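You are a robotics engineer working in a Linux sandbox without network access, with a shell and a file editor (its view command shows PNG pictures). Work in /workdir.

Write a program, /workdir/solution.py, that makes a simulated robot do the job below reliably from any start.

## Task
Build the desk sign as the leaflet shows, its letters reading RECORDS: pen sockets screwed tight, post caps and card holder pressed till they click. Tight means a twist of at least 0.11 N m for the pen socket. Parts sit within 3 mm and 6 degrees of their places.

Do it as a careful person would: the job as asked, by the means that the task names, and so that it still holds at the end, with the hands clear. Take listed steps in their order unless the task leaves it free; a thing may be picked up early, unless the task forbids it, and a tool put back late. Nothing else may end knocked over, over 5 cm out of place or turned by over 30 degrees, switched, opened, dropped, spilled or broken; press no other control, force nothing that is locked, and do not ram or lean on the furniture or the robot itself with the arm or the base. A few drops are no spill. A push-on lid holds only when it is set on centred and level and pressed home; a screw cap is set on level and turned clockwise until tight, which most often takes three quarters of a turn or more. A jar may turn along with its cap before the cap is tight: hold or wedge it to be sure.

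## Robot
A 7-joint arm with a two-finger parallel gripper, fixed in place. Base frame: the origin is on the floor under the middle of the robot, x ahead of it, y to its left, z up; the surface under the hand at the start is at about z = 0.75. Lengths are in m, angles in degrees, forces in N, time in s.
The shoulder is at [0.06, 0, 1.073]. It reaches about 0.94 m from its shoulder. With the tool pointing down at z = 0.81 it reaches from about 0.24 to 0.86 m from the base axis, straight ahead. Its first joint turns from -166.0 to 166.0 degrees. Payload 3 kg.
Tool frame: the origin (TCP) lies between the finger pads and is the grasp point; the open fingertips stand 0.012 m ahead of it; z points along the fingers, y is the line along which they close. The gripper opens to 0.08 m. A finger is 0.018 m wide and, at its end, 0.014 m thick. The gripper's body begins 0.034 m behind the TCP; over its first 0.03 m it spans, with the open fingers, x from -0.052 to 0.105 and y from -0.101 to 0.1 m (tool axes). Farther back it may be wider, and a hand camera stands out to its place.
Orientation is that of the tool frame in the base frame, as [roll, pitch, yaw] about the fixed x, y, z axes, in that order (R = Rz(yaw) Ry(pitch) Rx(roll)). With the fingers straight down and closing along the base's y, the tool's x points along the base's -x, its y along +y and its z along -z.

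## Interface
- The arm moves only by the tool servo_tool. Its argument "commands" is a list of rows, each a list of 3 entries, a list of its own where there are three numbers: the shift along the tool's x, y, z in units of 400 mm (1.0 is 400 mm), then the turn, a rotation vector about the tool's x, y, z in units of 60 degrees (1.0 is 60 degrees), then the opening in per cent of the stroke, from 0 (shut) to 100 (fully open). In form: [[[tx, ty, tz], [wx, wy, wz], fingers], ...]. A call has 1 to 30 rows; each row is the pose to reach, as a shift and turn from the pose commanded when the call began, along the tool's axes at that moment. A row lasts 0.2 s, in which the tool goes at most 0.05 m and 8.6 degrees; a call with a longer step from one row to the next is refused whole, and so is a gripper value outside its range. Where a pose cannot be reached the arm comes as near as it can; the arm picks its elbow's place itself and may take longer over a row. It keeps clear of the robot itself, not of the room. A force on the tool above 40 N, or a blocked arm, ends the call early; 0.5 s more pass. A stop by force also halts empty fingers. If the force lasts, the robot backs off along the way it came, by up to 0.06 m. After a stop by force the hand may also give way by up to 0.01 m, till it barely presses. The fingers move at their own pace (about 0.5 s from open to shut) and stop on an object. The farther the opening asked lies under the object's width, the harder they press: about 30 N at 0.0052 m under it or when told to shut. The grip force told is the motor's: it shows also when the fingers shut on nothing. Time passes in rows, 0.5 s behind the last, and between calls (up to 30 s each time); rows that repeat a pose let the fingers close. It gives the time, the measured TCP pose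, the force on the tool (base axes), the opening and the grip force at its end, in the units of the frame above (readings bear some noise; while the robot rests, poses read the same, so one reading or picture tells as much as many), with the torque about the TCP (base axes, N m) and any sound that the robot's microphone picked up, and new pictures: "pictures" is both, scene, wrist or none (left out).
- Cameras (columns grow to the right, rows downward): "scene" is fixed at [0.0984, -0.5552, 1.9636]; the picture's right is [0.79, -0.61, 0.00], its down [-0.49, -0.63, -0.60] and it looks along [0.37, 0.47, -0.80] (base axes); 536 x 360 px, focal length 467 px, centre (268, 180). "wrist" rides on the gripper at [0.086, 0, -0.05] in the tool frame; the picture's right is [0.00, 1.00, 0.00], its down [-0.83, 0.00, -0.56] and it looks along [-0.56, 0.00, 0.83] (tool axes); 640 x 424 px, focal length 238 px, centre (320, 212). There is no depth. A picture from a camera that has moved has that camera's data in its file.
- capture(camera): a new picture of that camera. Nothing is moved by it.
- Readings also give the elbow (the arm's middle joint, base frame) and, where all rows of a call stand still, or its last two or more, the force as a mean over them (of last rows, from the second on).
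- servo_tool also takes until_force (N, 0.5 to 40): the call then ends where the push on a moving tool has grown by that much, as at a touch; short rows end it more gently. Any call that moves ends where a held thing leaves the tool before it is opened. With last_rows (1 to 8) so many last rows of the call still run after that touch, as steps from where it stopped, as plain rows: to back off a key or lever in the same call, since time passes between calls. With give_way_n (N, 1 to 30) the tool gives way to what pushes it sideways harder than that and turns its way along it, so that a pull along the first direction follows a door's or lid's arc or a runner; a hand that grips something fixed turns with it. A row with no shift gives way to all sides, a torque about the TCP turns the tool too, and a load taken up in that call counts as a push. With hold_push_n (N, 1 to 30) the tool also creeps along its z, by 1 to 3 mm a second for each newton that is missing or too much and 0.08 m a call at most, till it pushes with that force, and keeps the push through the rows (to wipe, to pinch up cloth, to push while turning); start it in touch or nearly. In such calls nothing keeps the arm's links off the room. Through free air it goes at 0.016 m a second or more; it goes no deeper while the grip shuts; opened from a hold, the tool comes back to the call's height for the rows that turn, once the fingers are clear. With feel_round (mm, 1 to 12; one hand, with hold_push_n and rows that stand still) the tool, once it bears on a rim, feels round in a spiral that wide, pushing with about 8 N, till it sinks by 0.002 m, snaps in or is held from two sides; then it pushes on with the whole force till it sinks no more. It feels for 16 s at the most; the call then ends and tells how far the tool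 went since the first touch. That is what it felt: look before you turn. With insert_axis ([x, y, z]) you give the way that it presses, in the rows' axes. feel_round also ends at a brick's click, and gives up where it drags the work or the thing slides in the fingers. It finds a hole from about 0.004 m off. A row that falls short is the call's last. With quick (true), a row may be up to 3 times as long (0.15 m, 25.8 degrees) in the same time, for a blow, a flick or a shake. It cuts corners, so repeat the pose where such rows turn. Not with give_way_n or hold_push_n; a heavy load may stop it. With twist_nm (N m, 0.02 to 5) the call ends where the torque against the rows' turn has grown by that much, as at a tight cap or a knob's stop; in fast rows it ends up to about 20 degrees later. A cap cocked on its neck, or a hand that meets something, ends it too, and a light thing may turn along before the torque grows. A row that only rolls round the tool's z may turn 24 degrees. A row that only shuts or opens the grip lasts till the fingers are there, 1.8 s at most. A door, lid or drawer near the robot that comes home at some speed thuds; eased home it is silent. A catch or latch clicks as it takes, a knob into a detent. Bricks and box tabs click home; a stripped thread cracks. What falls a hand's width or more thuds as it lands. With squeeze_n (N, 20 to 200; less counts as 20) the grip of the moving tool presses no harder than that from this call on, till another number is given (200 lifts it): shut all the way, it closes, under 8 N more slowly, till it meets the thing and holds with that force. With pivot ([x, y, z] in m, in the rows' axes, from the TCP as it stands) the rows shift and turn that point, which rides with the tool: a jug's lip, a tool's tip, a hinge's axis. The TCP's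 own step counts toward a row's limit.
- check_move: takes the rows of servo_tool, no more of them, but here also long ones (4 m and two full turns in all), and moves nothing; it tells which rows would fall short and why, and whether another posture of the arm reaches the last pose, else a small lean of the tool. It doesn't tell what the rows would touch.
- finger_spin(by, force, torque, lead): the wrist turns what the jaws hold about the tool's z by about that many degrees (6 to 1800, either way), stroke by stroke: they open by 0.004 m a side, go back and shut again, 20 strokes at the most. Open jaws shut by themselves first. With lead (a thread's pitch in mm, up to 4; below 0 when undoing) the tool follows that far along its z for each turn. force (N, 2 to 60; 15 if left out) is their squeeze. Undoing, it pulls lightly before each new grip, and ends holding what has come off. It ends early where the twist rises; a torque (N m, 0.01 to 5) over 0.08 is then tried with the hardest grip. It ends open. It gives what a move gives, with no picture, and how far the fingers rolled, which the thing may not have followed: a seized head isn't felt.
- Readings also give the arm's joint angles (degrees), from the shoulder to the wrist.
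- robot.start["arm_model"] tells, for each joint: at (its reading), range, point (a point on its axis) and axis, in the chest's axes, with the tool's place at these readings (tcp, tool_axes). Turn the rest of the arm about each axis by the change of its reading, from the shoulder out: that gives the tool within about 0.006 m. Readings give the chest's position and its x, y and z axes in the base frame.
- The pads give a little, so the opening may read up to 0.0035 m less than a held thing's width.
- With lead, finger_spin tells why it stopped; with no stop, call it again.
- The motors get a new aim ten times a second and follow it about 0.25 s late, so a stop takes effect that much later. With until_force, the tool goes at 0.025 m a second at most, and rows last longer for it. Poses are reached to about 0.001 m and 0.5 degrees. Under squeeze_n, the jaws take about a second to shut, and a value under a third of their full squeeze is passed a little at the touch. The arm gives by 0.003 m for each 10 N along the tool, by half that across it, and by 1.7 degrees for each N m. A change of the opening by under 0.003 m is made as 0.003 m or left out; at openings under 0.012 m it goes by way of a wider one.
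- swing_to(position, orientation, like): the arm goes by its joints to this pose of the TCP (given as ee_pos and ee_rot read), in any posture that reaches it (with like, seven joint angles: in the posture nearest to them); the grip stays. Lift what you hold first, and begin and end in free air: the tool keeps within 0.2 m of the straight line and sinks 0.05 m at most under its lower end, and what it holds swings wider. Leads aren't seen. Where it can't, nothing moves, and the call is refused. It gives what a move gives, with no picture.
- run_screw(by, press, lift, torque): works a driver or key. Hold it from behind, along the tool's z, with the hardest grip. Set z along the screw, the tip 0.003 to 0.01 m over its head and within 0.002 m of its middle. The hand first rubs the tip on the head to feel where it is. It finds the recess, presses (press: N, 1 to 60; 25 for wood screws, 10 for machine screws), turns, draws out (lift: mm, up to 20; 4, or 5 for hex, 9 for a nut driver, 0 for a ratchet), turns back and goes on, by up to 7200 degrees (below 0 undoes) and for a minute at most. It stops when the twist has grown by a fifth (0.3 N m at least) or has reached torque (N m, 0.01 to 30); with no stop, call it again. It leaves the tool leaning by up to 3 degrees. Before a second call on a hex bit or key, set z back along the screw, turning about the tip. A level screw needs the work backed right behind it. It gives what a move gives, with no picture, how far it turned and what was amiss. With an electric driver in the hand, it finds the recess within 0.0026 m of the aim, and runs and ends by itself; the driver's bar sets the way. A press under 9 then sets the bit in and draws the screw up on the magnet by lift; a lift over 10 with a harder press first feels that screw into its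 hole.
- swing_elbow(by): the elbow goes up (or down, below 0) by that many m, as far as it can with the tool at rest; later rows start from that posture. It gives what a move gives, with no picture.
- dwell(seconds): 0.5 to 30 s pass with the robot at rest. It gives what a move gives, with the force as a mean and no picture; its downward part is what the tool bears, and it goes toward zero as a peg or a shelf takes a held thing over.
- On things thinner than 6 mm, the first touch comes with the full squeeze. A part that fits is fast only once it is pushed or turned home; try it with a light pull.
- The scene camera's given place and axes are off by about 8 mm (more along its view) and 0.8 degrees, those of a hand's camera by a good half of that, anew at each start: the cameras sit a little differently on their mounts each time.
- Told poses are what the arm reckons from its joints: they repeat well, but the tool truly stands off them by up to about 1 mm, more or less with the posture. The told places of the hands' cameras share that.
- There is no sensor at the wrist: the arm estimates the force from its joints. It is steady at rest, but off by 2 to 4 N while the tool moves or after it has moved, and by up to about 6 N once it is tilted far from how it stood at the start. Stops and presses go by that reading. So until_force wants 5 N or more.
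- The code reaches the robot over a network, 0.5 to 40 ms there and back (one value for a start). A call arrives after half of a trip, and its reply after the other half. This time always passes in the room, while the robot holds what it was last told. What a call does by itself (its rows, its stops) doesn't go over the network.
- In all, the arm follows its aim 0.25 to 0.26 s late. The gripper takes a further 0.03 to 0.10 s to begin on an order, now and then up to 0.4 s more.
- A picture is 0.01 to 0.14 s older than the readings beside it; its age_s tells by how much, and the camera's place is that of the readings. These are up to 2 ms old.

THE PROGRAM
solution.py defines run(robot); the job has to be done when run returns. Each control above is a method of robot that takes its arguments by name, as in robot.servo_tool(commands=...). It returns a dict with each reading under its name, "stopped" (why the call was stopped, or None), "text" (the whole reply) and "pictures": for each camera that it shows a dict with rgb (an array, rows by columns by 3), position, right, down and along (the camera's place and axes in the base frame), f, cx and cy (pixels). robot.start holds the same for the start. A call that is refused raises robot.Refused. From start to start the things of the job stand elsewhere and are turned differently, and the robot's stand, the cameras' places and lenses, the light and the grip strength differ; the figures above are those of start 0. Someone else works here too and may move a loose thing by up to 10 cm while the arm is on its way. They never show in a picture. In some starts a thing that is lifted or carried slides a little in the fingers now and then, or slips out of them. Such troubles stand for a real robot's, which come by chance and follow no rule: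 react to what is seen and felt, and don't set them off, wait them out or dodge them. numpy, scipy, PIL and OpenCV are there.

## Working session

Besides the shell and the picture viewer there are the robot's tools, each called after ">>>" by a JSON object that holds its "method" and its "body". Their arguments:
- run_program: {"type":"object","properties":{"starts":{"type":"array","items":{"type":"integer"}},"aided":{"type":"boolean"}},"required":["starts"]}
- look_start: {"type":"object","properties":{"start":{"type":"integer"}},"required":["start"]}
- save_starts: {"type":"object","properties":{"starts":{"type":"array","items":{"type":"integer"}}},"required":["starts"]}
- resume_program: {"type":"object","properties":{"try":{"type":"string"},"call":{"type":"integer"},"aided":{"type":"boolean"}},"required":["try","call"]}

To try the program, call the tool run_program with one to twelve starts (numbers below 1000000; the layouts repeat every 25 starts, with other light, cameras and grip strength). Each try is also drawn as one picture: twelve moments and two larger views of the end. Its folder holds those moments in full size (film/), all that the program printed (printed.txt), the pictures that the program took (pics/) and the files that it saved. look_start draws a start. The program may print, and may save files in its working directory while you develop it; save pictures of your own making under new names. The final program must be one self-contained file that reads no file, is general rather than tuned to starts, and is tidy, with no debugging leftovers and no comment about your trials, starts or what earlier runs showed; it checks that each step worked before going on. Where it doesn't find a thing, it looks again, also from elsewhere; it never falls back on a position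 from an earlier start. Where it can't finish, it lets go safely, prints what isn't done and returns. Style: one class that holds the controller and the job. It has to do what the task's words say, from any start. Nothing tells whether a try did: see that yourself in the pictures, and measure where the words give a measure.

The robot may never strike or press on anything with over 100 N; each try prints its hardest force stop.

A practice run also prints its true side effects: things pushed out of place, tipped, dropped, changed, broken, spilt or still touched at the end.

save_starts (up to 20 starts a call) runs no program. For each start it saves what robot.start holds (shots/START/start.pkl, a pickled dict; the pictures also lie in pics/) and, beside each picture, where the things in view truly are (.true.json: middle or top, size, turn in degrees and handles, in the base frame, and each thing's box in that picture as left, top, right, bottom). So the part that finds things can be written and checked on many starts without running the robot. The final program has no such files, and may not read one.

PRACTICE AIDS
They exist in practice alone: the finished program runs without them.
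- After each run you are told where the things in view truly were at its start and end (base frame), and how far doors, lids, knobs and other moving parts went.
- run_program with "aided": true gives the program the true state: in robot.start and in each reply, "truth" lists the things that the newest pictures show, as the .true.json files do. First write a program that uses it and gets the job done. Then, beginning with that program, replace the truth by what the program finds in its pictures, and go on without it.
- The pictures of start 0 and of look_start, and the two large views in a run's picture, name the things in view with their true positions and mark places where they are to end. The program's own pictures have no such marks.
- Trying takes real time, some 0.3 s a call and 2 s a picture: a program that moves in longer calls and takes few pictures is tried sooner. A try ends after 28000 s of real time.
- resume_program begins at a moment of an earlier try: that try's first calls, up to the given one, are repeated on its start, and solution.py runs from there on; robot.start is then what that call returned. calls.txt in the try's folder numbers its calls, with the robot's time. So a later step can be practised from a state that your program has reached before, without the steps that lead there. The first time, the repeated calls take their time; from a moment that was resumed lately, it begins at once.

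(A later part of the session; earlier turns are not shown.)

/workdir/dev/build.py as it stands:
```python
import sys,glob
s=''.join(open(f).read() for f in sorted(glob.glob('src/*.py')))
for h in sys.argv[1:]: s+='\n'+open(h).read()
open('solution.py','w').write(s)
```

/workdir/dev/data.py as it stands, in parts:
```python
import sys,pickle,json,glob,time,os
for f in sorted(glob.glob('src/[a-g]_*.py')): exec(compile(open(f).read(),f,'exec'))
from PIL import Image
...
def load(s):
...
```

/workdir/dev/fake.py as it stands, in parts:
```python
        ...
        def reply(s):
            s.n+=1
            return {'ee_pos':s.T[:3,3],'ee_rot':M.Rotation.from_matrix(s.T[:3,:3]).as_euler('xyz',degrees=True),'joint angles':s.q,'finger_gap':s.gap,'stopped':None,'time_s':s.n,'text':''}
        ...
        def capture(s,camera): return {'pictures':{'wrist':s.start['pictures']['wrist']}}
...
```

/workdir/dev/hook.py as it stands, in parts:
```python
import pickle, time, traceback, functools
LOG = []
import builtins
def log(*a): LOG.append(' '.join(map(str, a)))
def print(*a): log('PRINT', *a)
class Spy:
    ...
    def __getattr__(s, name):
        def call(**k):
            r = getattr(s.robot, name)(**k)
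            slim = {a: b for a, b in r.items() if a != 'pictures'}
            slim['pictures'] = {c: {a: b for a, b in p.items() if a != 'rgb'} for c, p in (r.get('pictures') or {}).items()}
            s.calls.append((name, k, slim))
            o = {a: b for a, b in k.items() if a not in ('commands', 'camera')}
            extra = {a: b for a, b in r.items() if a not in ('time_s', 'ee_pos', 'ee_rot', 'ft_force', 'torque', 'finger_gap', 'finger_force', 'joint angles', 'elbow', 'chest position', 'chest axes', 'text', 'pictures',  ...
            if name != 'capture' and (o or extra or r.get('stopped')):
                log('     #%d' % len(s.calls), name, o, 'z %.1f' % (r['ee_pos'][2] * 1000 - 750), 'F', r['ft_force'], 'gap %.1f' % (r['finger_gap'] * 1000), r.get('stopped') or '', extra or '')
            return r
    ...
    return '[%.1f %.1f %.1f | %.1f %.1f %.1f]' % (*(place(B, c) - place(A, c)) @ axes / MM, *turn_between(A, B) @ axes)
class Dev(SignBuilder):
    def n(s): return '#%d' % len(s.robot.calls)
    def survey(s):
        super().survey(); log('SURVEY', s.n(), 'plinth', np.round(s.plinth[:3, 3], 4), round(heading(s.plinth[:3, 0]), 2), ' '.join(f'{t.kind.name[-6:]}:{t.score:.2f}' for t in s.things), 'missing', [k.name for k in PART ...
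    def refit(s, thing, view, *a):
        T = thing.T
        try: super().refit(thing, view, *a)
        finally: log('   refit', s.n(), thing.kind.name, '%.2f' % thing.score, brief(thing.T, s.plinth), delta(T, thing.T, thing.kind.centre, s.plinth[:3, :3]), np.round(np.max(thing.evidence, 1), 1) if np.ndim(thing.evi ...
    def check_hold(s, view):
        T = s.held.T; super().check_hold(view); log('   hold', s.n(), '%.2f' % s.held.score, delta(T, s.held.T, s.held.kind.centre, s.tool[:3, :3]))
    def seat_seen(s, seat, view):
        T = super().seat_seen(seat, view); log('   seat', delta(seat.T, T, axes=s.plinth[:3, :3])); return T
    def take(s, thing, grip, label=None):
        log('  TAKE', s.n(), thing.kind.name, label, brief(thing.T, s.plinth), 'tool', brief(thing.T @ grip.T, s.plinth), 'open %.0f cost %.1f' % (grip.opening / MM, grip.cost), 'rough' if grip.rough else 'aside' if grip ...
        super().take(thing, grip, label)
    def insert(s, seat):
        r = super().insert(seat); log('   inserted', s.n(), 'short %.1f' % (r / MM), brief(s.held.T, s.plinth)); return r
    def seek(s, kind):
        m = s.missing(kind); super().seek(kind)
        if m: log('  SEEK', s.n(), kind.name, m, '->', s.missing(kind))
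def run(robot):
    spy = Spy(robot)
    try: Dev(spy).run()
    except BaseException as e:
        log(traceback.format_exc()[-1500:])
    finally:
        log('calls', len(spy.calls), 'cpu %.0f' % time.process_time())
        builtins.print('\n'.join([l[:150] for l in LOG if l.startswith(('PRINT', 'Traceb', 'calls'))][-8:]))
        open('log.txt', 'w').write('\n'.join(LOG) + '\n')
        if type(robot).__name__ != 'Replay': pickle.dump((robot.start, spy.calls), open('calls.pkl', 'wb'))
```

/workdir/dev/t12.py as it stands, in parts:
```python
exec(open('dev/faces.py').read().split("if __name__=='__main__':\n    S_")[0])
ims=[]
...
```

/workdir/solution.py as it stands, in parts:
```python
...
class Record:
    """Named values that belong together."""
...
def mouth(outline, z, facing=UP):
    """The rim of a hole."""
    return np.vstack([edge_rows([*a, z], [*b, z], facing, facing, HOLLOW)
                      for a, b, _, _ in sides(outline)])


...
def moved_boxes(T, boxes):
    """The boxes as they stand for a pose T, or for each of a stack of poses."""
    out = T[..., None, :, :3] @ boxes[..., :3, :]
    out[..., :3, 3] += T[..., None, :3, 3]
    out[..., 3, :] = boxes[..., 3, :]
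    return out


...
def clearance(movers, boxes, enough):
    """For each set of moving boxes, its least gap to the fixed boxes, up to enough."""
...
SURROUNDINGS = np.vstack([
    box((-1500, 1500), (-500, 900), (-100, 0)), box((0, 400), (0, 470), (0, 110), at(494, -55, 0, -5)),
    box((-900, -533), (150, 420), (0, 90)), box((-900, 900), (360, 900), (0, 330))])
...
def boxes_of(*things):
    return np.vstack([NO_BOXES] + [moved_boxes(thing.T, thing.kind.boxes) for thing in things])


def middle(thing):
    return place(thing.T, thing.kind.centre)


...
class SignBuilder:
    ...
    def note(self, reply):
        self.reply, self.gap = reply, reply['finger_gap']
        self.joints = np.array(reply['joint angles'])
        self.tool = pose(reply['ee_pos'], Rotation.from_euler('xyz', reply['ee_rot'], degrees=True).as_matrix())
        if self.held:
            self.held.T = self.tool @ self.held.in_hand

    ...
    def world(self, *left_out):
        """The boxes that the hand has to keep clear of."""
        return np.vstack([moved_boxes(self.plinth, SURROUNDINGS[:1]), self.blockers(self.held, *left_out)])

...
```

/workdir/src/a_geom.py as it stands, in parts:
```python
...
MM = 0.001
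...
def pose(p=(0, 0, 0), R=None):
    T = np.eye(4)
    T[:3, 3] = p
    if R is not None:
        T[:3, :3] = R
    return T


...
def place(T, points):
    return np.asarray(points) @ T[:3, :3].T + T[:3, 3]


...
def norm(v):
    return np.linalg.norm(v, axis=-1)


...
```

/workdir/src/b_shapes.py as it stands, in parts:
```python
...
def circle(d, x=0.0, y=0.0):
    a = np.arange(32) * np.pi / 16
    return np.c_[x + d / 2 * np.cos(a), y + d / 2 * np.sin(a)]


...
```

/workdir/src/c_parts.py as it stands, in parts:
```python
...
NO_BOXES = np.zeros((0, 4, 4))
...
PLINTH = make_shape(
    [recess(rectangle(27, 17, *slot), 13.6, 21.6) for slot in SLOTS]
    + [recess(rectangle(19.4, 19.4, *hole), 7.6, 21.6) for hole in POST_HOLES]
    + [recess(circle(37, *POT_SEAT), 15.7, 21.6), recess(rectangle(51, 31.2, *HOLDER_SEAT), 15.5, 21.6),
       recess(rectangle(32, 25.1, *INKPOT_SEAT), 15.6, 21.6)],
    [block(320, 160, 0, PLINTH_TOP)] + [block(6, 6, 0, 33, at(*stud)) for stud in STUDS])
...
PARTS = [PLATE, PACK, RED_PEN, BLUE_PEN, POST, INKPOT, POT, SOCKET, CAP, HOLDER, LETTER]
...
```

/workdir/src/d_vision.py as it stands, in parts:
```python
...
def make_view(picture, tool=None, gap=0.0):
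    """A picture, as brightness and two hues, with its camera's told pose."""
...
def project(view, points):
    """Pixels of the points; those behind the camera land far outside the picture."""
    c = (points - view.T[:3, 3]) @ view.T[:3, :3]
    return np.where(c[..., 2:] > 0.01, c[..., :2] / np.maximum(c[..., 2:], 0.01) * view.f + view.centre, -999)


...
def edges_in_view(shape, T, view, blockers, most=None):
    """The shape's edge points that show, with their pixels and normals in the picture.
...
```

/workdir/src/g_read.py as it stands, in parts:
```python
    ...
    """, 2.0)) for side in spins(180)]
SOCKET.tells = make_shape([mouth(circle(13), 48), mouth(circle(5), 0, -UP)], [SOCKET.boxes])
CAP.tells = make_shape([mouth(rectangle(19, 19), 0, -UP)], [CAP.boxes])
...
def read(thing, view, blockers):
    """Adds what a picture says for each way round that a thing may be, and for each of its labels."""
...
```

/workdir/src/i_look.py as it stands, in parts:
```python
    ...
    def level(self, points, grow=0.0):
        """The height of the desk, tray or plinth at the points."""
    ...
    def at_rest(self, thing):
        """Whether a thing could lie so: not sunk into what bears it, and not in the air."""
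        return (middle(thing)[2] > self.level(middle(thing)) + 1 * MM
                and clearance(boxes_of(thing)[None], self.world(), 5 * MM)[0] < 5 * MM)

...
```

```bash
cd /workdir; grep -v swing_elbow runs/010_start3/log.txt | cut -c1-330 | head -70; ls runs/010_start3
```

```text
SURVEY #48 plinth [ 0.5841 -0.0418  0.7507] -89.96 d pack:0.87 letter:0.86 ed pen:0.84 letter:0.84 letter:0.83 ue pen:0.80 letter:0.78  plate:0.74 letter:0.69 post:0.67 post:0.57 letter:0.94 letter:0.88 st cap:0.85 st cap:0.84 ip pot:0.81 socket:0.81 socket:0.78 inkpot:0.76 holder:0.70 missing []
   refit #51 pen socket 0.86 (306.7 4.8 24.8 | 90.0 -0.0 97.2) [-0.1 -0.5 0.0 | 0.0 -0.0 0.5] [ 0.6 -0.7]
  TAKE #51 pen socket   (306.7 4.8 24.8 | 90.0 -0.0 97.2) tool (330.6 8.6 33.3 | 178.7 -7.1 -85.8) open 55 cost 12.7 rough cpu 14
   refit #54 pen socket 0.90 (306.8 4.2 24.8 | 90.0 -0.0 96.8) [0.1 -0.7 -0.0 | 0.0 -0.0 -0.3] [ 0.6 -0.7]
     #56 servo_tool {'until_force': 9} z 34.8 F [1.5, -0.6, 1.7] gap 60.0  
   refit #57 pen socket 0.86 (306.6 3.8 24.8 | 90.0 -0.0 97.6) [-0.2 -0.1 -0.0 | -0.0 -0.0 0.8] [ 0.6 -0.7]
     #59 servo_tool {'squeeze_n': 200} z 33.8 F [2.1, -0.5, 1.3] gap 47.9  {'mean force': [2.23, -0.45, 1.37]}
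   hold #63 0.83 [-0.8 -1.4 -0.0 | 1.3 0.0 -1.1]
     #65 servo_tool {'until_force': 6} z 19.8 F [0.9, 0.9, 2.2] gap 47.9 stopped in row 11: the force on the tool changed by as much as was asked; the commanded pose now lies on the row's line, as far along as the tool got {'stopped in row 11': "the force on the tool changed by as much as was asked; the commanded pose now lies o
     #66 servo_tool {} z 19.8 F [1.1, 0.8, 1.1] gap 55.9  {'mean force': [1.15, 0.68, 1.21]}
   refit #68 pen socket 0.80 (376.2 -220.7 10.9 | 90.0 -0.0 91.1) [0.1 -0.3 0.0 | -0.0 -0.0 1.2] [ 0.6 -0.7]
  TAKE #68 pen socket   (376.2 -220.7 10.9 | 90.0 -0.0 91.1) tool (414.2 -220.0 21.3 | -180.0 30.0 1.1) open 28 cost 6.9 aside cpu 15
   refit #72 pen socket 0.22 (377.9 -220.0 10.9 | 90.0 -0.0 90.3) [1.8 0.4 0.0 | 0.0 -0.0 -0.8] [ 0.2 -1.5]
     #74 servo_tool {'until_force': 9} z 21.2 F [1.1, 0.6, -1.1] gap 35.7  
   refit #75 pen socket 0.23 (381.0 -219.0 10.9 | 90.0 -0.0 89.4) [3.1 0.6 -0.0 | 0.0 0.0 -0.9] [-0.4 -2. ]
     #77 servo_tool {'squeeze_n': 200} z 22.4 F [1.3, 1.2, -1.3] gap 21.7  {'mean force': [1.29, 1.12, -1.19]}
   hold #81 0.99 [-1.9 0.5 -0.0 | -0.0 -0.3 0.2]
     #83 servo_tool {'until_force': 6} z 44.2 F [3.5, -0.6, -1.7] gap 21.7 stopped in row 4: the force on the tool changed by as much as was asked; the commanded pose now lies on the row's line, as far along as the tool got {'stopped in row 4': "the force on the tool changed by as much as was asked; the commanded pose now lies o
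     #84 servo_tool {} z 44.1 F [3.5, -0.6, -1.4] gap 28.9  {'mean force': [3.51, -0.57, -1.46]}
   refit #86 pen socket 0.87 (399.4 -219.5 0.0 | -0.0 0.0 -163.7) [-0.6 -0.1 0.0 | 0.0 0.0 1.3] [-0.7 -2.3]
  TAKE #86 pen socket   (399.4 -219.5 0.0 | -0.0 0.0 -163.7) tool (399.4 -219.5 32.0 | -180.0 -0.0 -13.7) open 28 cost 0.1 home cpu 16
   refit #90 pen socket 0.46 (400.8 -218.7 0.0 | -0.0 0.0 -165.2) [1.3 0.7 0.0 | 0.0 0.0 -1.5] [-1.5 -2.6]
     #92 servo_tool {'until_force': 9} z 32.6 F [1.1, 1.9, -0.2] gap 35.7  
   refit #93 pen socket 0.74 (401.6 -219.1 -0.0 | -0.0 0.0 -160.9) [0.8 -0.4 -0.0 | -0.0 0.0 4.4] [-1.9 -3.1]
     #95 servo_tool {'squeeze_n': 200} z 32.6 F [1.8, 2.0, 0.0] gap 22.0  {'mean force': [1.75, 2.1, -0.13]}
   hold #99 0.79 [0.4 -0.1 0.0 | 0.0 -1.2 0.1]
   seat [0.1 -0.0 -0.0 | -0.0 0.0 -0.0]
     #102 servo_tool {'until_force': 7} z 65.7 F [1.2, 1.1, 0.0] gap 22.0 stopped in row 6: the force on the tool changed by as much as was asked; the commanded pose now lies on the row's line, as far along as the tool got {'stopped in row 6': "the force on the tool changed by as much as was asked; the commanded pose now lies on
     #103 servo_tool {'hold_push_n': 10, 'feel_round': 4, 'insert_axis': [-0.026176948307873156, 0.003489455256164606, 0.999651234721041]} z 61.4 F [1.4, 1.4, -0.3] gap 22.0 stopped in row 3: it sank and bears again, or is held from two sides; the commanded pose is now the measured one {'mean force': [0.47, 1.65, 7.03], 'the too
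     #104 servo_tool {'until_force': 7} z 61.4 F [0.8, 1.5, 0.1] gap 22.0 stopped in row 4: the force on the tool changed by as much as was asked; the commanded pose now lies on the row's line, as far along as the tool got {'stopped in row 4': "the force on the tool changed by as much as was asked; the commanded pose now lies on
   inserted #104 short 6.8 (77.5 -7.6 28.8 | 0.4 -0.1 -165.1)
     #105 finger_spin {'by': 720, 'force': 20, 'torque': 0.16, 'lead': 2} z 60.3 F [2.3, 0.8, -0.8] gap 35.0  {'mean force': [2.31, 0.84, -0.81], 'fingers rolled': 720.0, 'strokes': 5}
     #106 finger_spin {'by': 720, 'force': 20, 'torque': 0.16, 'lead': 2} z 58.4 F [0.3, -0.4, -0.3] gap 34.6 the twist at the wrist rose to the torque asked for {'mean force': [0.15, -0.08, -0.26], 'fingers rolled': 671.0, 'strokes': 6}
     #107 servo_tool {} z 58.4 F [0.1, -0.5, -0.2] gap 41.8  {'mean force': [0.22, -0.42, -0.29]}
   refit #109 pen socket 0.85 (74.9 -10.9 25.8 | -1.5 -0.4 93.0) [0.5 -2.8 0.0 | 0.0 0.0 11.6] [-3.1 -3.9]
   refit #111 pen socket 0.70 (503.5 -25.7 14.5 | 87.7 0.0 174.4) [0.6 -2.0 0.0 | -0.0 0.0 -0.1] [0. 0.]
   refit #114 pen socket 0.75 (503.3 -24.4 14.5 | 87.7 0.0 173.9) [0.0 1.3 0.0 | 0.0 0.0 -0.5] [0. 0.]
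PRINT there is no room to take the pen socket
     #115 servo_tool {} z 148.8 F [0.4, -0.4, -0.5] gap 79.8  {'mean force': [0.47, -0.32, -0.47]}
   refit #119 pen socket 0.54 (503.6 -25.1 14.5 | 87.7 0.0 174.8) [-0.1 -0.6 -0.0 | -0.0 -0.0 0.9] [0. 0.]
   refit #121 pen socket 0.75 (503.4 -24.5 14.5 | 87.7 0.0 173.9) [0.1 0.5 0.0 | 0.0 0.0 -0.9] [0. 0.]
PRINT there is no room to take the pen socket
     #122 servo_tool {} z 148.6 F [0.6, 1.1, -0.3] gap 79.8  {'mean force': [0.57, 1.21, -0.28]}
   refit #126 pen socket 0.45 (503.5 -25.6 14.5 | 87.7 0.0 175.0) [-0.4 -1.1 -0.0 | -0.0 -0.0 1.0] [0. 0.]
   refit #128 pen socket 0.72 (503.5 -24.9 14.5 | 87.7 0.0 174.0) [0.4 0.7 0.0 | 0.0 0.0 -0.9] [0. 0.]
PRINT there is no room to take the pen socket
     #129 servo_tool {} z 148.7 F [1.1, 1.5, 1.5] gap 79.8  {'mean force': [1.07, 1.49, 1.48]}
   refit #132 pen socket 0.80 (503.5 -24.2 14.5 | 87.7 0.0 173.9) [0.0 0.7 -0.0 | 0.0 0.0 -0.1] [0. 0.]
   refit #135 pen socket 0.59 (503.5 -25.7 14.5 | 87.7 0.0 173.9) [-0.0 -1.4 -0.0 | 0.0 0.0 0.0] [0. 0.]
PRINT there is no room to take the pen socket
     #136 servo_tool {} z 138.4 F [3.4, 0.1, 0.7] gap 79.8  {'mean force': [3.48, 0.03, 0.68]}
   refit #139 pen socket 0.59 (503.6 -25.7 14.5 | 87.7 0.0 174.9) [-0.3 -0.0 -0.0 | -0.0 -0.0 1.0] [0. 0.]
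   refit #141 pen socket 0.78 (503.2 -24.4 14.5 | 87.7 0.0 173.7) [0.1 1.3 0.0 | 0.0 0.0 -1.2] [0. 0.]
PRINT there is no room to take the pen socket
     #142 servo_tool {} z 148.6 F [0.9, -0.8, -0.3] gap 79.8  {'mean force': [0.98, -0.86, -0.32]}
   refit #146 pen socket 0.55 (503.6 -25.7 14.5 | 87.7 0.0 174.5) [0.0 -1.3 -0.0 | -0.0 -0.0 0.8] [0. 0.]
   refit #149 pen socket 0.75 (503.6 -24.7 14.5 | 87.7 0.0 174.0) [0.2 1.0 0.0 | 0.0 0.0 -0.5] [0. 0.]
PRINT there is no room to take the pen socket
     #150 servo_tool {} z 148.5 F [0.1, -1.6, 1.3] gap 79.8  {'mean force': [0.16, -1.49, 1.23]}
   refit #154 pen socket 0.55 (503.7 -25.6 14.5 | 87.7 0.0 174.7) [-0.2 -0.9 -0.0 | -0.0 -0.0 0.7] [0. 0.]
   refit #156 pen socket 0.73 (503.5 -24.5 14.5 | 87.7 0.0 173.9) [0.1 1.1 0.0 | 0.0 0.0 -0.8] [0. 0.]
PRINT there is no room to take the pen socket
     #157 servo_tool {} z 148.2 F [2.8, 0.1, 0.1] gap 79.8  {'mean force': [2.85, 0.11, 0.12]}
   refit #161 pen socket 0.59 (503.7 -25.5 14.5 | 87.7 0.0 175.1) [-0.3 -1.0 -0.0 | -0.0 -0.0 1.2] [0. 0.]
   refit #163 pen socket 0.74 (503.7 -24.5 14.5 | 87.7 0.0 174.0) [0.4 0.9 0.0 | 0.0 0.0 -1.2] [0. 0.]
PRINT there is no room to take the pen socket
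     #164 servo_tool {} z 149.8 F [0.3, 1.3, -0.1] gap 79.8  {'mean force': [0.34, 1.24, -0.12]}
Traceback (most recent call last):
  File "solution.py", line 1736, in run
    try: Dev(spy).run()
calls.pkl
calls.txt
film
film.png
log.txt
pics
printed.txt
solution.py
```

View /workdir/runs/010_start3/film.png

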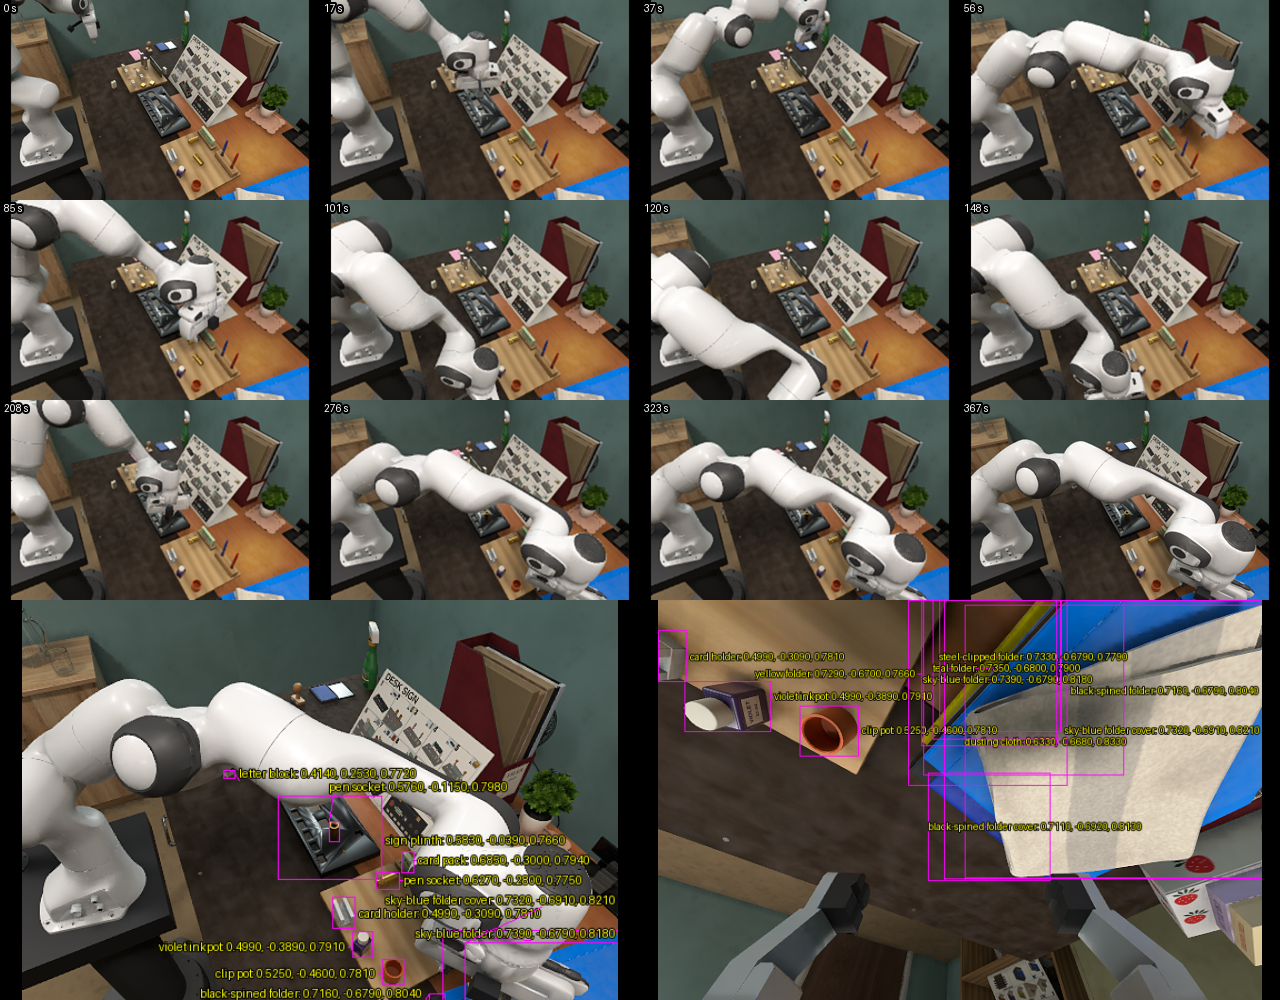

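```bash
cd /workdir; cat > dev/rv.py <<'E'
"""rv.py RUN [half=mm] N N ... : the pictures of those calls, cut round the fitted thing, with the fit drawn."""
import sys,pickle,glob,os
for f in sorted(glob.glob('src/[a-g]_*.py')): exec(compile(open(f).read(),f,'exec'))
from PIL import Image
KIND={k.name:k for k in PARTS}
def rundir(n): 
    g=glob.glob(f'runs/{n}*' if '_' not in n else f'runs/{n}'); return g[0]
def load_run(n):
    d=rundir(n); D=pickle.load(open(d+'/calls.pkl','rb')); start,calls=D[:2]
    files=sorted(glob.glob(d+'/pics/*.png'),key=lambda f:int(os.path.basename(f).split('_')[0])); files=[f for f in files if not os.path.basename(f).startswith('000')]
    it=iter(files)
    for name,k,r in calls:
        for c,p in r['pictures'].items(): p['file']=next(it)
    return start,calls,(D[2] if len(D)>2 else {})
def view_of(calls,n,mount=np.eye(4)):
    p=dict(calls[n-1][2]['pictures']['wrist']); p['rgb']=np.array(Image.open(p['file']).convert('RGB'))
    r=[c[2] for c in calls[:n] if c[0]!='capture'][-1]
    v=make_view(p,pose(r['ee_pos'],Rotation.from_euler('xyz',r['ee_rot'],degrees=True).as_matrix()),r['finger_gap']); v.T=v.told@mount; return v
def crop(v,X,half,size=320,gam=.8):
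    c=project(v,np.array(X)); d=norm(np.array(X)-v.T[:3,3]); h=half*MM*v.f/d; s=size/2/h
    M=np.array([[-s,0,size/2+s*c[0]],[0,-s,size/2+s*c[1]]])
    im=cv2.warpAffine(v.rgb,M,(size,size),flags=cv2.INTER_CUBIC).clip(0,255)
    return (255*(im/255)**gam).astype(np.uint8),M
def dots(im,M,sh,T,v,col=(255,0,255),blockers=NO_BOXES):
    for p in edges_in_view(sh,T,v,blockers).pixels: cv2.circle(im,tuple(np.round(M@[*p,1]).astype(int).tolist()),1 if len(im)>330 else 0,col,-1)
def sheet(ims,cols,out='v/a.png'):
    ims=list(ims)
    while len(ims)%cols: ims.append(np.zeros_like(ims[0]))
    Image.fromarray(np.vstack([np.hstack(ims[k:k+cols]) for k in range(0,len(ims),cols)])).save(out)
if __name__=='__main__':
    start,calls,X=load_run(sys.argv[1]); a=sys.argv[2:]; o=dict(x.split('=') for x in a if '=' in x); ims=[]
    size=int(o.get('size',320))
    for n in [int(x) for x in a if '=' not in x]:
        v=view_of(calls,n,X.get('mount',np.eye(4))); tr=[t for t in X.get('trace',[]) if t[0]==n]
        if o.get('full'): im=np.ascontiguousarray(v.rgb[::-1,::-1]); M=np.array([[-1,0,639],[0,-1,423.]])
        else: im,M=crop(v,place(tr[0][2],KIND[tr[0][1]].centre) if tr and tr[0][1] in KIND else v.tool[:3,3],float(o.get('half',50)),size)
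        for _,name,T in tr*int(o.get('dots',1)): dots(im,M,KIND.get(name,PLINTH),T,v,(255,0,255) if name in KIND else (0,255,0))
        cv2.putText(im,str(n),(2,12),0,.45,(0,255,255)); ims.append(im)
    sheet(ims,min(len(ims),int(o.get('cols',2 if o.get('full') else 1280//size))))
E
python - <<'E'
p='/workdir/dev/hook.py'; s=open(p).read()
s=s.replace("LOG = []","LOG, EXTRA = [], {'trace': []}")
s=s.replace("    def n(s): return '#%d' % len(s.robot.calls)","    def n(s): return '#%d' % len(s.robot.calls)\n    def tr(s, name, T): EXTRA['trace'].append((len(s.robot.calls), name, T)); EXTRA.update(mount=s.mount, gains=s.gains, plinth=s.plinth)")
s=s.replace("finally: log('   refit',","finally: s.tr(thing.kind.name, thing.T); log('   refit',")
s=s.replace("super().check_hold(view); log(","super().check_hold(view); s.tr(s.held.kind.name, s.held.T); log(")
s=s.replace("pickle.dump((robot.start, spy.calls)","pickle.dump((robot.start, spy.calls, EXTRA)")
s=s.replace("""o = {a: b for a, b in k.items() if a not in ('commands', 'camera')}""","""o = ' '.join('%s=%s' % (a[:9], b) for a, b in k.items() if a not in ('commands', 'camera', 'insert_axis', 'squeeze_n'))""")
s=s.replace("and not a.startswith('joints allow')}","and not a.startswith(('joints allow', 'stopped in', 'mean force'))}")
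s=s.replace("if name != 'capture' and (o or extra or r.get('stopped')):","if name not in ('capture', 'swing_elbow') and (o or extra or r.get('stopped')):")
s=s.replace("% len(s.calls), name, o,","% len(s.calls), name[:6], o,").replace("r.get('stopped') or '', extra or '')","(r.get('stopped') or '').replace('stopped in ', '').replace('the force on the tool changed by as much as was asked', 'touch').split(';')[0], extra or '')")
open(p,'w').write(s)
E
python dev/rv.py 010 half=60 68 72 75 81 86 90 99 109; python - <<'E'
import pickle
s,c=pickle.load(open('/workdir/runs/010_start3/calls.pkl','rb'))
for k in (103,105,106): print(k,c[k-1][2]['text'],'\n')
E
```

```text
103 time_s: 168.0
ee_pos: [0.5769, -0.1185, 0.8114]
ee_rot: [179.6, -1.3, -105.0]
ft_force: [1.4, 1.4, -0.3]
mean force: [0.47, 1.65, 7.03]
torque: [-0.03, 0.05, -0.02]
finger_gap: 0.022
finger_force: 25.1
joint angles: [-32.4, 25.2, 18.0, 129.9, -19.3, 27.7, -73.7]
elbow: [0.247, -0.0891, 1.3259]
joints allow a turn about the tool's z of: [250.0, -160.0]
the tool went since the first touch: [-0.0016, -0.002, -0.0043]
chest position: [-0.0001, 0.0001, 1.0729]
chest axes: [[1.0, 0.0, 0.0], [0.0, 1.0, 0.0], [0.0, 0.0, 1.0]]
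stopped in row 3: it sank and bears again, or is held from two sides; the commanded pose is now the measured one 

105 time_s: 208.2
ee_pos: [0.5761, -0.116, 0.8103]
ee_rot: [-179.3, 1.5, 74.4]
ft_force: [2.3, 0.8, -0.8]
mean force: [2.31, 0.84, -0.81]
torque: [-0.08, 0.14, -0.04]
finger_gap: 0.035
finger_force: 0.1
joint angles: [17.1, 27.1, -27.3, 129.7, 22.8, 28.6, 77.6]
elbow: [0.2709, 0.025, 1.321]
chest position: [-0.0001, 0.0001, 1.0729]
chest axes: [[1.0, 0.0, 0.0], [0.0, 1.0, 0.0], [0.0, 0.0, 1.0]]
fingers rolled: 720.0
strokes: 5 

106 time_s: 261.2
ee_pos: [0.5765, -0.1158, 0.8084]
ee_rot: [-178.9, -0.1, 141.5]
ft_force: [0.3, -0.4, -0.3]
mean force: [0.15, -0.08, -0.26]
torque: [0.05, 0.05, 0.04]
finger_gap: 0.0346
finger_force: 0.0
joint angles: [3.2, 24.9, -14.4, 130.3, 11.6, 26.5, 18.2]
elbow: [0.2671, -0.0089, 1.3261]
chest position: [-0.0001, 0.0001, 1.0729]
chest axes: [[1.0, 0.0, 0.0], [0.0, 1.0, 0.0], [0.0, 0.0, 1.0]]
fingers rolled: 671.0
strokes: 6
stopped: the twist at the wrist rose to the torque asked for 
```

View /workdir/v/a.png

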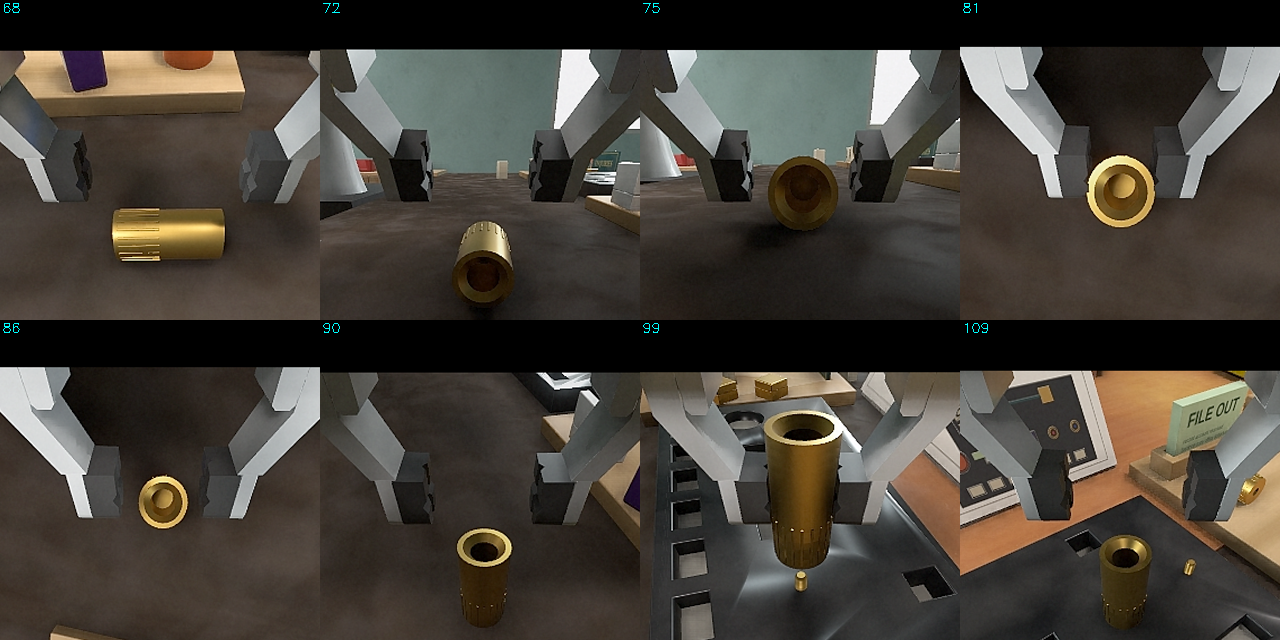

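```bash
cd /workdir; python - <<'E'
p='/workdir/dev/hook.py'; s=open(p).read()
s=s.replace("LOG, EXTRA = [], {'trace': []}","""LOG, EXTRA, STATE, EXPERIMENT = [], {'trace': [], 'states': {}}, None, None
import io, base64
SHARED = {n: v for n, v in globals().items() if isinstance(v, Record) and n.isupper()}
SHARED.update({'SEAT%d' % k: v for k, v in enumerate(globals().get('SEATS', []))})
class Pick(pickle.Pickler):
    def persistent_id(s, o):
        if isinstance(o, Record): return next((n for n, v in SHARED.items() if v is o), None)
    def reducer_override(s, o):
        return NotImplemented
class Unpick(pickle.Unpickler):
    def persistent_load(s, n): return SHARED[n]
    def find_class(s, m, n): return Record if n == 'Record' else super().find_class(m, n)
import sys, types
sys.modules.setdefault('rec', types.ModuleType('rec')).Record = Record; Record.__module__ = 'rec'
def freeze(B):
    f = io.BytesIO(); Pick(f).dump({k: v for k, v in vars(B).items() if k not in ('robot', 'reply')}); return f.getvalue()""")
s=s.replace("class Dev(SignBuilder):","""class Dev(SignBuilder):
    def keep(s): EXTRA['states'][len(s.robot.calls)] = freeze(s)
    def fit_part(s, *a): s.keep(); log('STEP', s.n()); return super().fit_part(*a)
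    def bring_over(s, *a): s.keep(); log('  OVER', s.n()); r = super().bring_over(*a); s.keep(); return r""")
s=s.replace("    try: Dev(spy).run()","""    try:
        if STATE:
            B = Dev.__new__(Dev); vars(B).update(Unpick(io.BytesIO(base64.b64decode(STATE))).load()); B.robot = spy
            for k, v in getattr(B, 'defaults', {}).items(): vars(B).setdefault(k, v)
            B.reply = robot.start
            (EXPERIMENT or Dev.build)(B)
        else: (EXPERIMENT or Dev.run)(Dev(spy))""")
open(p,'w').write(s)
open('/workdir/dev/build.py','w').write('''"""build.py [hook files...] [state=RUN:CALL]"""
import sys,glob,pickle,base64
s=''.join(open(f).read() for f in sorted(glob.glob('src/*.py')))
for h in sys.argv[1:]:
    if h.startswith('state='):
        run,n=h[6:].split(':'); d=glob.glob(f'runs/{run}*')[0]; X=pickle.load(open(d+'/calls.pkl','rb'))[2]
        s+='\\nSTATE = %r\\n'%base64.b64encode(X['states'][int(n)]).decode()
    else: s+='\\n'+open(h).read()
open('solution.py','w').write(s)
''')
p='/workdir/src/g_read.py'; s=open(p).read()
s=s.replace("mouth(circle(13), 48)","mouth(circle(17), 48)")
open(p,'w').write(s)
p='/workdir/src/i_look.py'; s=open(p).read()
s=s.replace("""        return (middle(thing)[2] > self.level(middle(thing)) + 1 * MM
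                and clearance(boxes_of(thing)[None], self.world(), 5 * MM)[0] < 5 * MM)""","""        boxes = boxes_of(thing)[None]
        return (middle(thing)[2] > self.level(middle(thing)) + 1 * MM and clearance(boxes, self.world(), 5 * MM)[0] < 5 * MM
                and clearance(boxes, moved_boxes(self.plinth, SURROUNDINGS[1:]), 0)[0] > -8 * MM)""")
open(p,'w').write(s)
E
cat > dev/x1.py <<'E'
def show(B, name):
    r = B.robot.capture(camera='wrist')
    log('TRUTH', B.n(), [t for t in r.get('truth') or [] if name in t['name']])
_screw = Dev.screw
def screw(s, seat):
    s.insert(seat); show(s, 'socket')
    for _ in range(8):
        s.note(s.robot.finger_spin(by=360, force=15, torque=0.14, lead=1)); log(s.reply['ee_pos'], s.reply['ee_rot'], s.reply['torque']); show(s, 'socket'); show(s, 'plinth')
        if s.reply['stopped']: break
Dev.screw = screw
E
python dev/build.py dev/hook.py dev/x1.py
```

```text
(no output)
```

>>> {"method": "run_program", "body": {"starts": [3], "aided": true}}

```text
start 3: the program ran to its end; ended at 784 s after 405 calls; force stops 0; side effects: none; picture: runs/011_start3/film.png
truly, at the start (base frame, m): sign plinth middle [0.585, -0.04, 0.766], turned -90.0 degrees; letter block middle [0.515, 0.315, 0.78], turned -90.0 degrees; letter block middle [0.58, 0.285, 0.78], turned -90.0 degrees; letter block middle [0.515, 0.195, 0.78], turned -90.0 degrees; letter block middle [0.515, 0.375, 0.78], turned -90.0 degrees; letter block middle [0.58, 0.225, 0.78], turned -90.0 degrees; letter block middle [0.743, 0.242, 0.772], turned 99.0 degrees; letter block middle [0.414, 0.253, 0.772], turned -159.0 degrees; grooved post middle [0.648, 0.38, 0.802], turned -90.0 degrees; grooved post middle [0.648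, 0.325, 0.802], turned -90.0 degrees; name plate middle [0.7, 0.285, 0.788], turned -90.0 degrees; red desk pen middle [0.684, -0.463, 0.834], turned -90.0 degrees; blue desk pen middle [0.685, -0.403, 0.834], turned -90.0 degrees; clip pot middle [0.525, -0.46, 0.781], turned -90.0 degrees; card pack middle [0.685, -0.3, 0.794], turned -90.0 degrees; violet inkpot middle [0.499, -0.389, 0.791], turned -161.0 degrees
truly, at the end (base frame, m): sign plinth middle [0.585, -0.04, 0.766], turned -90.0 degrees; letter block middle [0.51, 0.313, 0.78], turned -88.0 degrees; letter block middle [0.577, 0.284, 0.78], turned -89.0 degrees; letter block middle [0.513, 0.193, 0.78], turned -89.0 degrees; letter block middle [0.508, 0.373, 0.78], turned -89.0 degrees; letter block middle [0.577, 0.224, 0.78], turned -89.0 degrees; letter block middle [0.743, 0.242, 0.772], turned 99.0 degrees; letter block middle [0.414, 0.253, 0.772], turned -159.0 degrees; grooved post middle [0.643, 0.05, 0.802], turned -89.0 degrees; grooved post middle [0.644, 0.325, 0.802], turned -89.0 degrees; name plate middle [0.696, 0.286, 0.788], turned -89.0 degrees; red desk pen middle [0.684, -0.463, 0.834], turned -90.0 degrees; blue desk pen middle [0.685, -0.403, 0.834], turned -90.0 degrees; clip pot middle [0.525, -0.46, 0.781], turned -90.0 degrees; card pack middle [0.685, -0.3, 0.794], turned -90.0 degrees; violet inkpot middle [0.499, -0.389, 0.791], turned -161.0 degrees
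PRINT the post is not where it was
PRINT there is no room to take the post
PRINT there is no room to take the post
PRINT there is no room to take the post
PRINT there is no room to take the post
PRINT there is no room to take the post
Traceback (most recent call last):
  File "solution.py", line 1762, in run
    else: (EXPERIMENT or Dev.run)(Dev(spy))
          ~~~~~~~~~~~~~~~~~~~~~
calls 405 cpu 46
```

```bash
cd /workdir; grep -v "^SURVEY" runs/011_start3/log.txt | awk '/OVER/{f=1} f' | cut -c1-260 | sed -n 1,22p; echo ...; grep -n "STEP" runs/011_start3/log.txt;  awk '/TAKE.*post/{f=1} f' runs/011_start3/log.txt | cut -c1-200 | head -50
```

```text
  OVER #166
   hold #169 0.38 [-0.2 -0.5 -0.0 | 0.7 -0.5 -0.0]
   seat [-0.1 -0.4 0.0 | -0.0 -0.0 0.0]
     #172 servo_ until_for=7 z 62.4 F [1.5, 1.2, 1.5] gap 23.2 row 3: touch 
     #173 servo_ hold_push=10 feel_roun=4 z 57.5 F [1.7, -0.4, -0.2] gap 22.8 row 3: it sank and bears again, or is held from two sides {'the tool went since the first touch': [-0.0028, 0.0032, -0.0047]}
     #174 servo_ until_for=7 z 57.5 F [1.8, -0.2, 0.3] gap 22.8 row 3: touch 
   inserted #174 short 10.2 (72.8 -9.2 32.2 | -0.4 0.5 75.0)
TRUTH #175 []
     #176 finger by=360 force=15 torque=0.14 lead=1 z 57.3 F [1.2, 0.4, -0.1] gap 35.7  {'fingers rolled': 360.0, 'strokes': 4}
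[0.5786, -0.1158, 0.8073] [179.5, -1.4, 149.9] [-0.05, 0.16, 0.11]
TRUTH #177 []
TRUTH #178 [{'name': 'sign plinth', 'centre': [0.585, -0.039, 0.766], 'size': [0.32, 0.16, 0.033], 'yaw': -90.0, 'tilt': 0, 'foot_top_z': [0.75, 0.783]}]
     #179 finger by=360 force=15 torque=0.14 lead=1 z 57.2 F [0.6, -0.1, 0.8] gap 35.7  {'fingers rolled': 360.0, 'strokes': 4}
[0.5782, -0.1156, 0.8072] [179.4, -1.7, 149.8] [0.13, 0.11, 0.02]
TRUTH #180 []
TRUTH #181 [{'name': 'sign plinth', 'centre': [0.585, -0.039, 0.766], 'size': [0.32, 0.16, 0.033], 'yaw': -90.0, 'tilt': 0, 'foot_top_z': [0.75, 0.783]}]
     #182 finger by=360 force=15 torque=0.14 lead=1 z 56.6 F [0.3, -0.4, 0.4] gap 36.5  {'fingers rolled': 360.0, 'strokes': 4}
[0.5785, -0.1156, 0.8066] [179.7, -1.7, 149.2] [0.06, 0.05, 0.0]
TRUTH #183 []
TRUTH #184 [{'name': 'sign plinth', 'centre': [0.585, -0.039, 0.766], 'size': [0.32, 0.16, 0.033], 'yaw': -90.0, 'tilt': 0, 'foot_top_z': [0.75, 0.783]}]
     #185 finger by=360 force=15 torque=0.14 lead=1 z 56.4 F [2.2, 1.0, 0.7] gap 35.7  {'fingers rolled': 360.0, 'strokes': 4}
[0.5788, -0.1156, 0.8064] [-180.0, -2.2, 148.9] [-0.22, 0.44, -0.05]
...
2:STEP #47
62:STEP #193
123:STEP #308
157:    def fit_part(s, *a): s.keep(); log('STEP', s.n()); return super().fit_part(*a)
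  TAKE #308 post None (-419.9 63.7 7.2 | 0.0 0.0 -1.6) tool (-419.9 63.7 68.2 | -180.0 0.0 -1.6) open 24 cost 0.1 home cpu 29
   refit #311 post 0.25 (-421.3 58.0 7.2 | 0.0 0.0 1.4) [-1.4 -5.7 0.0 | 0.0 -0.0 3.1] 
     #313 servo_ until_for=9 z 69.2 F [1.5, 0.0, 1.9] gap 31.5  
   refit #314 post 0.36 (-419.3 58.0 7.2 | 0.0 0.0 1.2) [2.1 -0.0 -0.0 | 0.0 0.0 -0.3] 
  OVER #317
   hold #320 0.11 [0.5 0.7 0.0 | -0.2 -1.5 0.8]
   seat [-0.6 -0.3 -0.0 | 0.0 -0.0 0.0]
     #323 servo_ until_for=7 z 70.1 F [4.3, 0.0, 0.4] gap 17.9 row 14: touch 
   inserted #323 short -0.4 (-90.0 57.7 7.6 | -0.2 0.0 -0.2)
   refit #326 post 0.13 (-90.0 57.7 7.6 | -0.2 0.0 -0.2) [0.0 0.0 0.0 | 0.0 0.0 0.0] 
PRINT the post is not where it was
  SEEK #370 post 1 -> 0
  TAKE #370 post None (-364.8 63.6 7.1 | 0.0 0.0 -0.9) tool (-364.8 63.6 68.1 | -180.0 0.0 -0.9) open 24 cost 0.1 home cpu 39
   refit #373 post 0.09 (-364.8 63.6 7.1 | 0.0 0.0 -0.9) [0.0 0.0 0.0 | 0.0 0.0 0.0] 
PRINT the post is not where it was
  SEEK #383 post 1 -> 0
  TAKE #383 post None (-115.9 -19.4 2.2 | 25.1 53.5 -179.2) tool (-173.1 12.9 44.2 | 163.8 -25.3 -12.8) open 24 cost 5.1 aside cpu 42
   refit #386 post 0.17 (-115.9 -19.4 2.2 | 25.1 53.5 -179.2) [0.0 0.0 0.0 | 0.0 0.0 0.0] 
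PRINT the post is not where it was
  SEEK #395 post 1 -> 0
PRINT there is no room to take the post
PRINT there is no room to take the post
PRINT there is no room to take the post
PRINT there is no room to take the post
PRINT there is no room to take the post
Traceback (most recent call last):
  File "solution.py", line 1762, in run
    else: (EXPERIMENT or Dev.run)(Dev(spy))
          ~~~~~~~~~~~~~~~~~~~~~~~^^^^^^^^^^
  File "solution.py", line 1673, in run
    posts = [self.fit_part(POST, seat(P @ at(*hole, 8, yaw), 14)) for hole, yaw in zip(POST_HOLES, (0, 180))]
             ~~~~~~~~~~~~~^^^^^^^^^^^^^^^^^^^^^^^^^^^^^^^^^^^^^^^
  File "solution.py", line 1732, in fit_part
    def fit_part(s, *a): s.keep(); log('STEP', s.n()); return super().fit_part(*a)
                                                              ~~~~~~~~~~~~~~~~^^^^
  File "solution.py", line 1616, in fit_part
    raise Trouble(f'the {kind.name} is not in its place')
<run_path>.Trouble: the post is not in its place

calls 405 cpu 46
```

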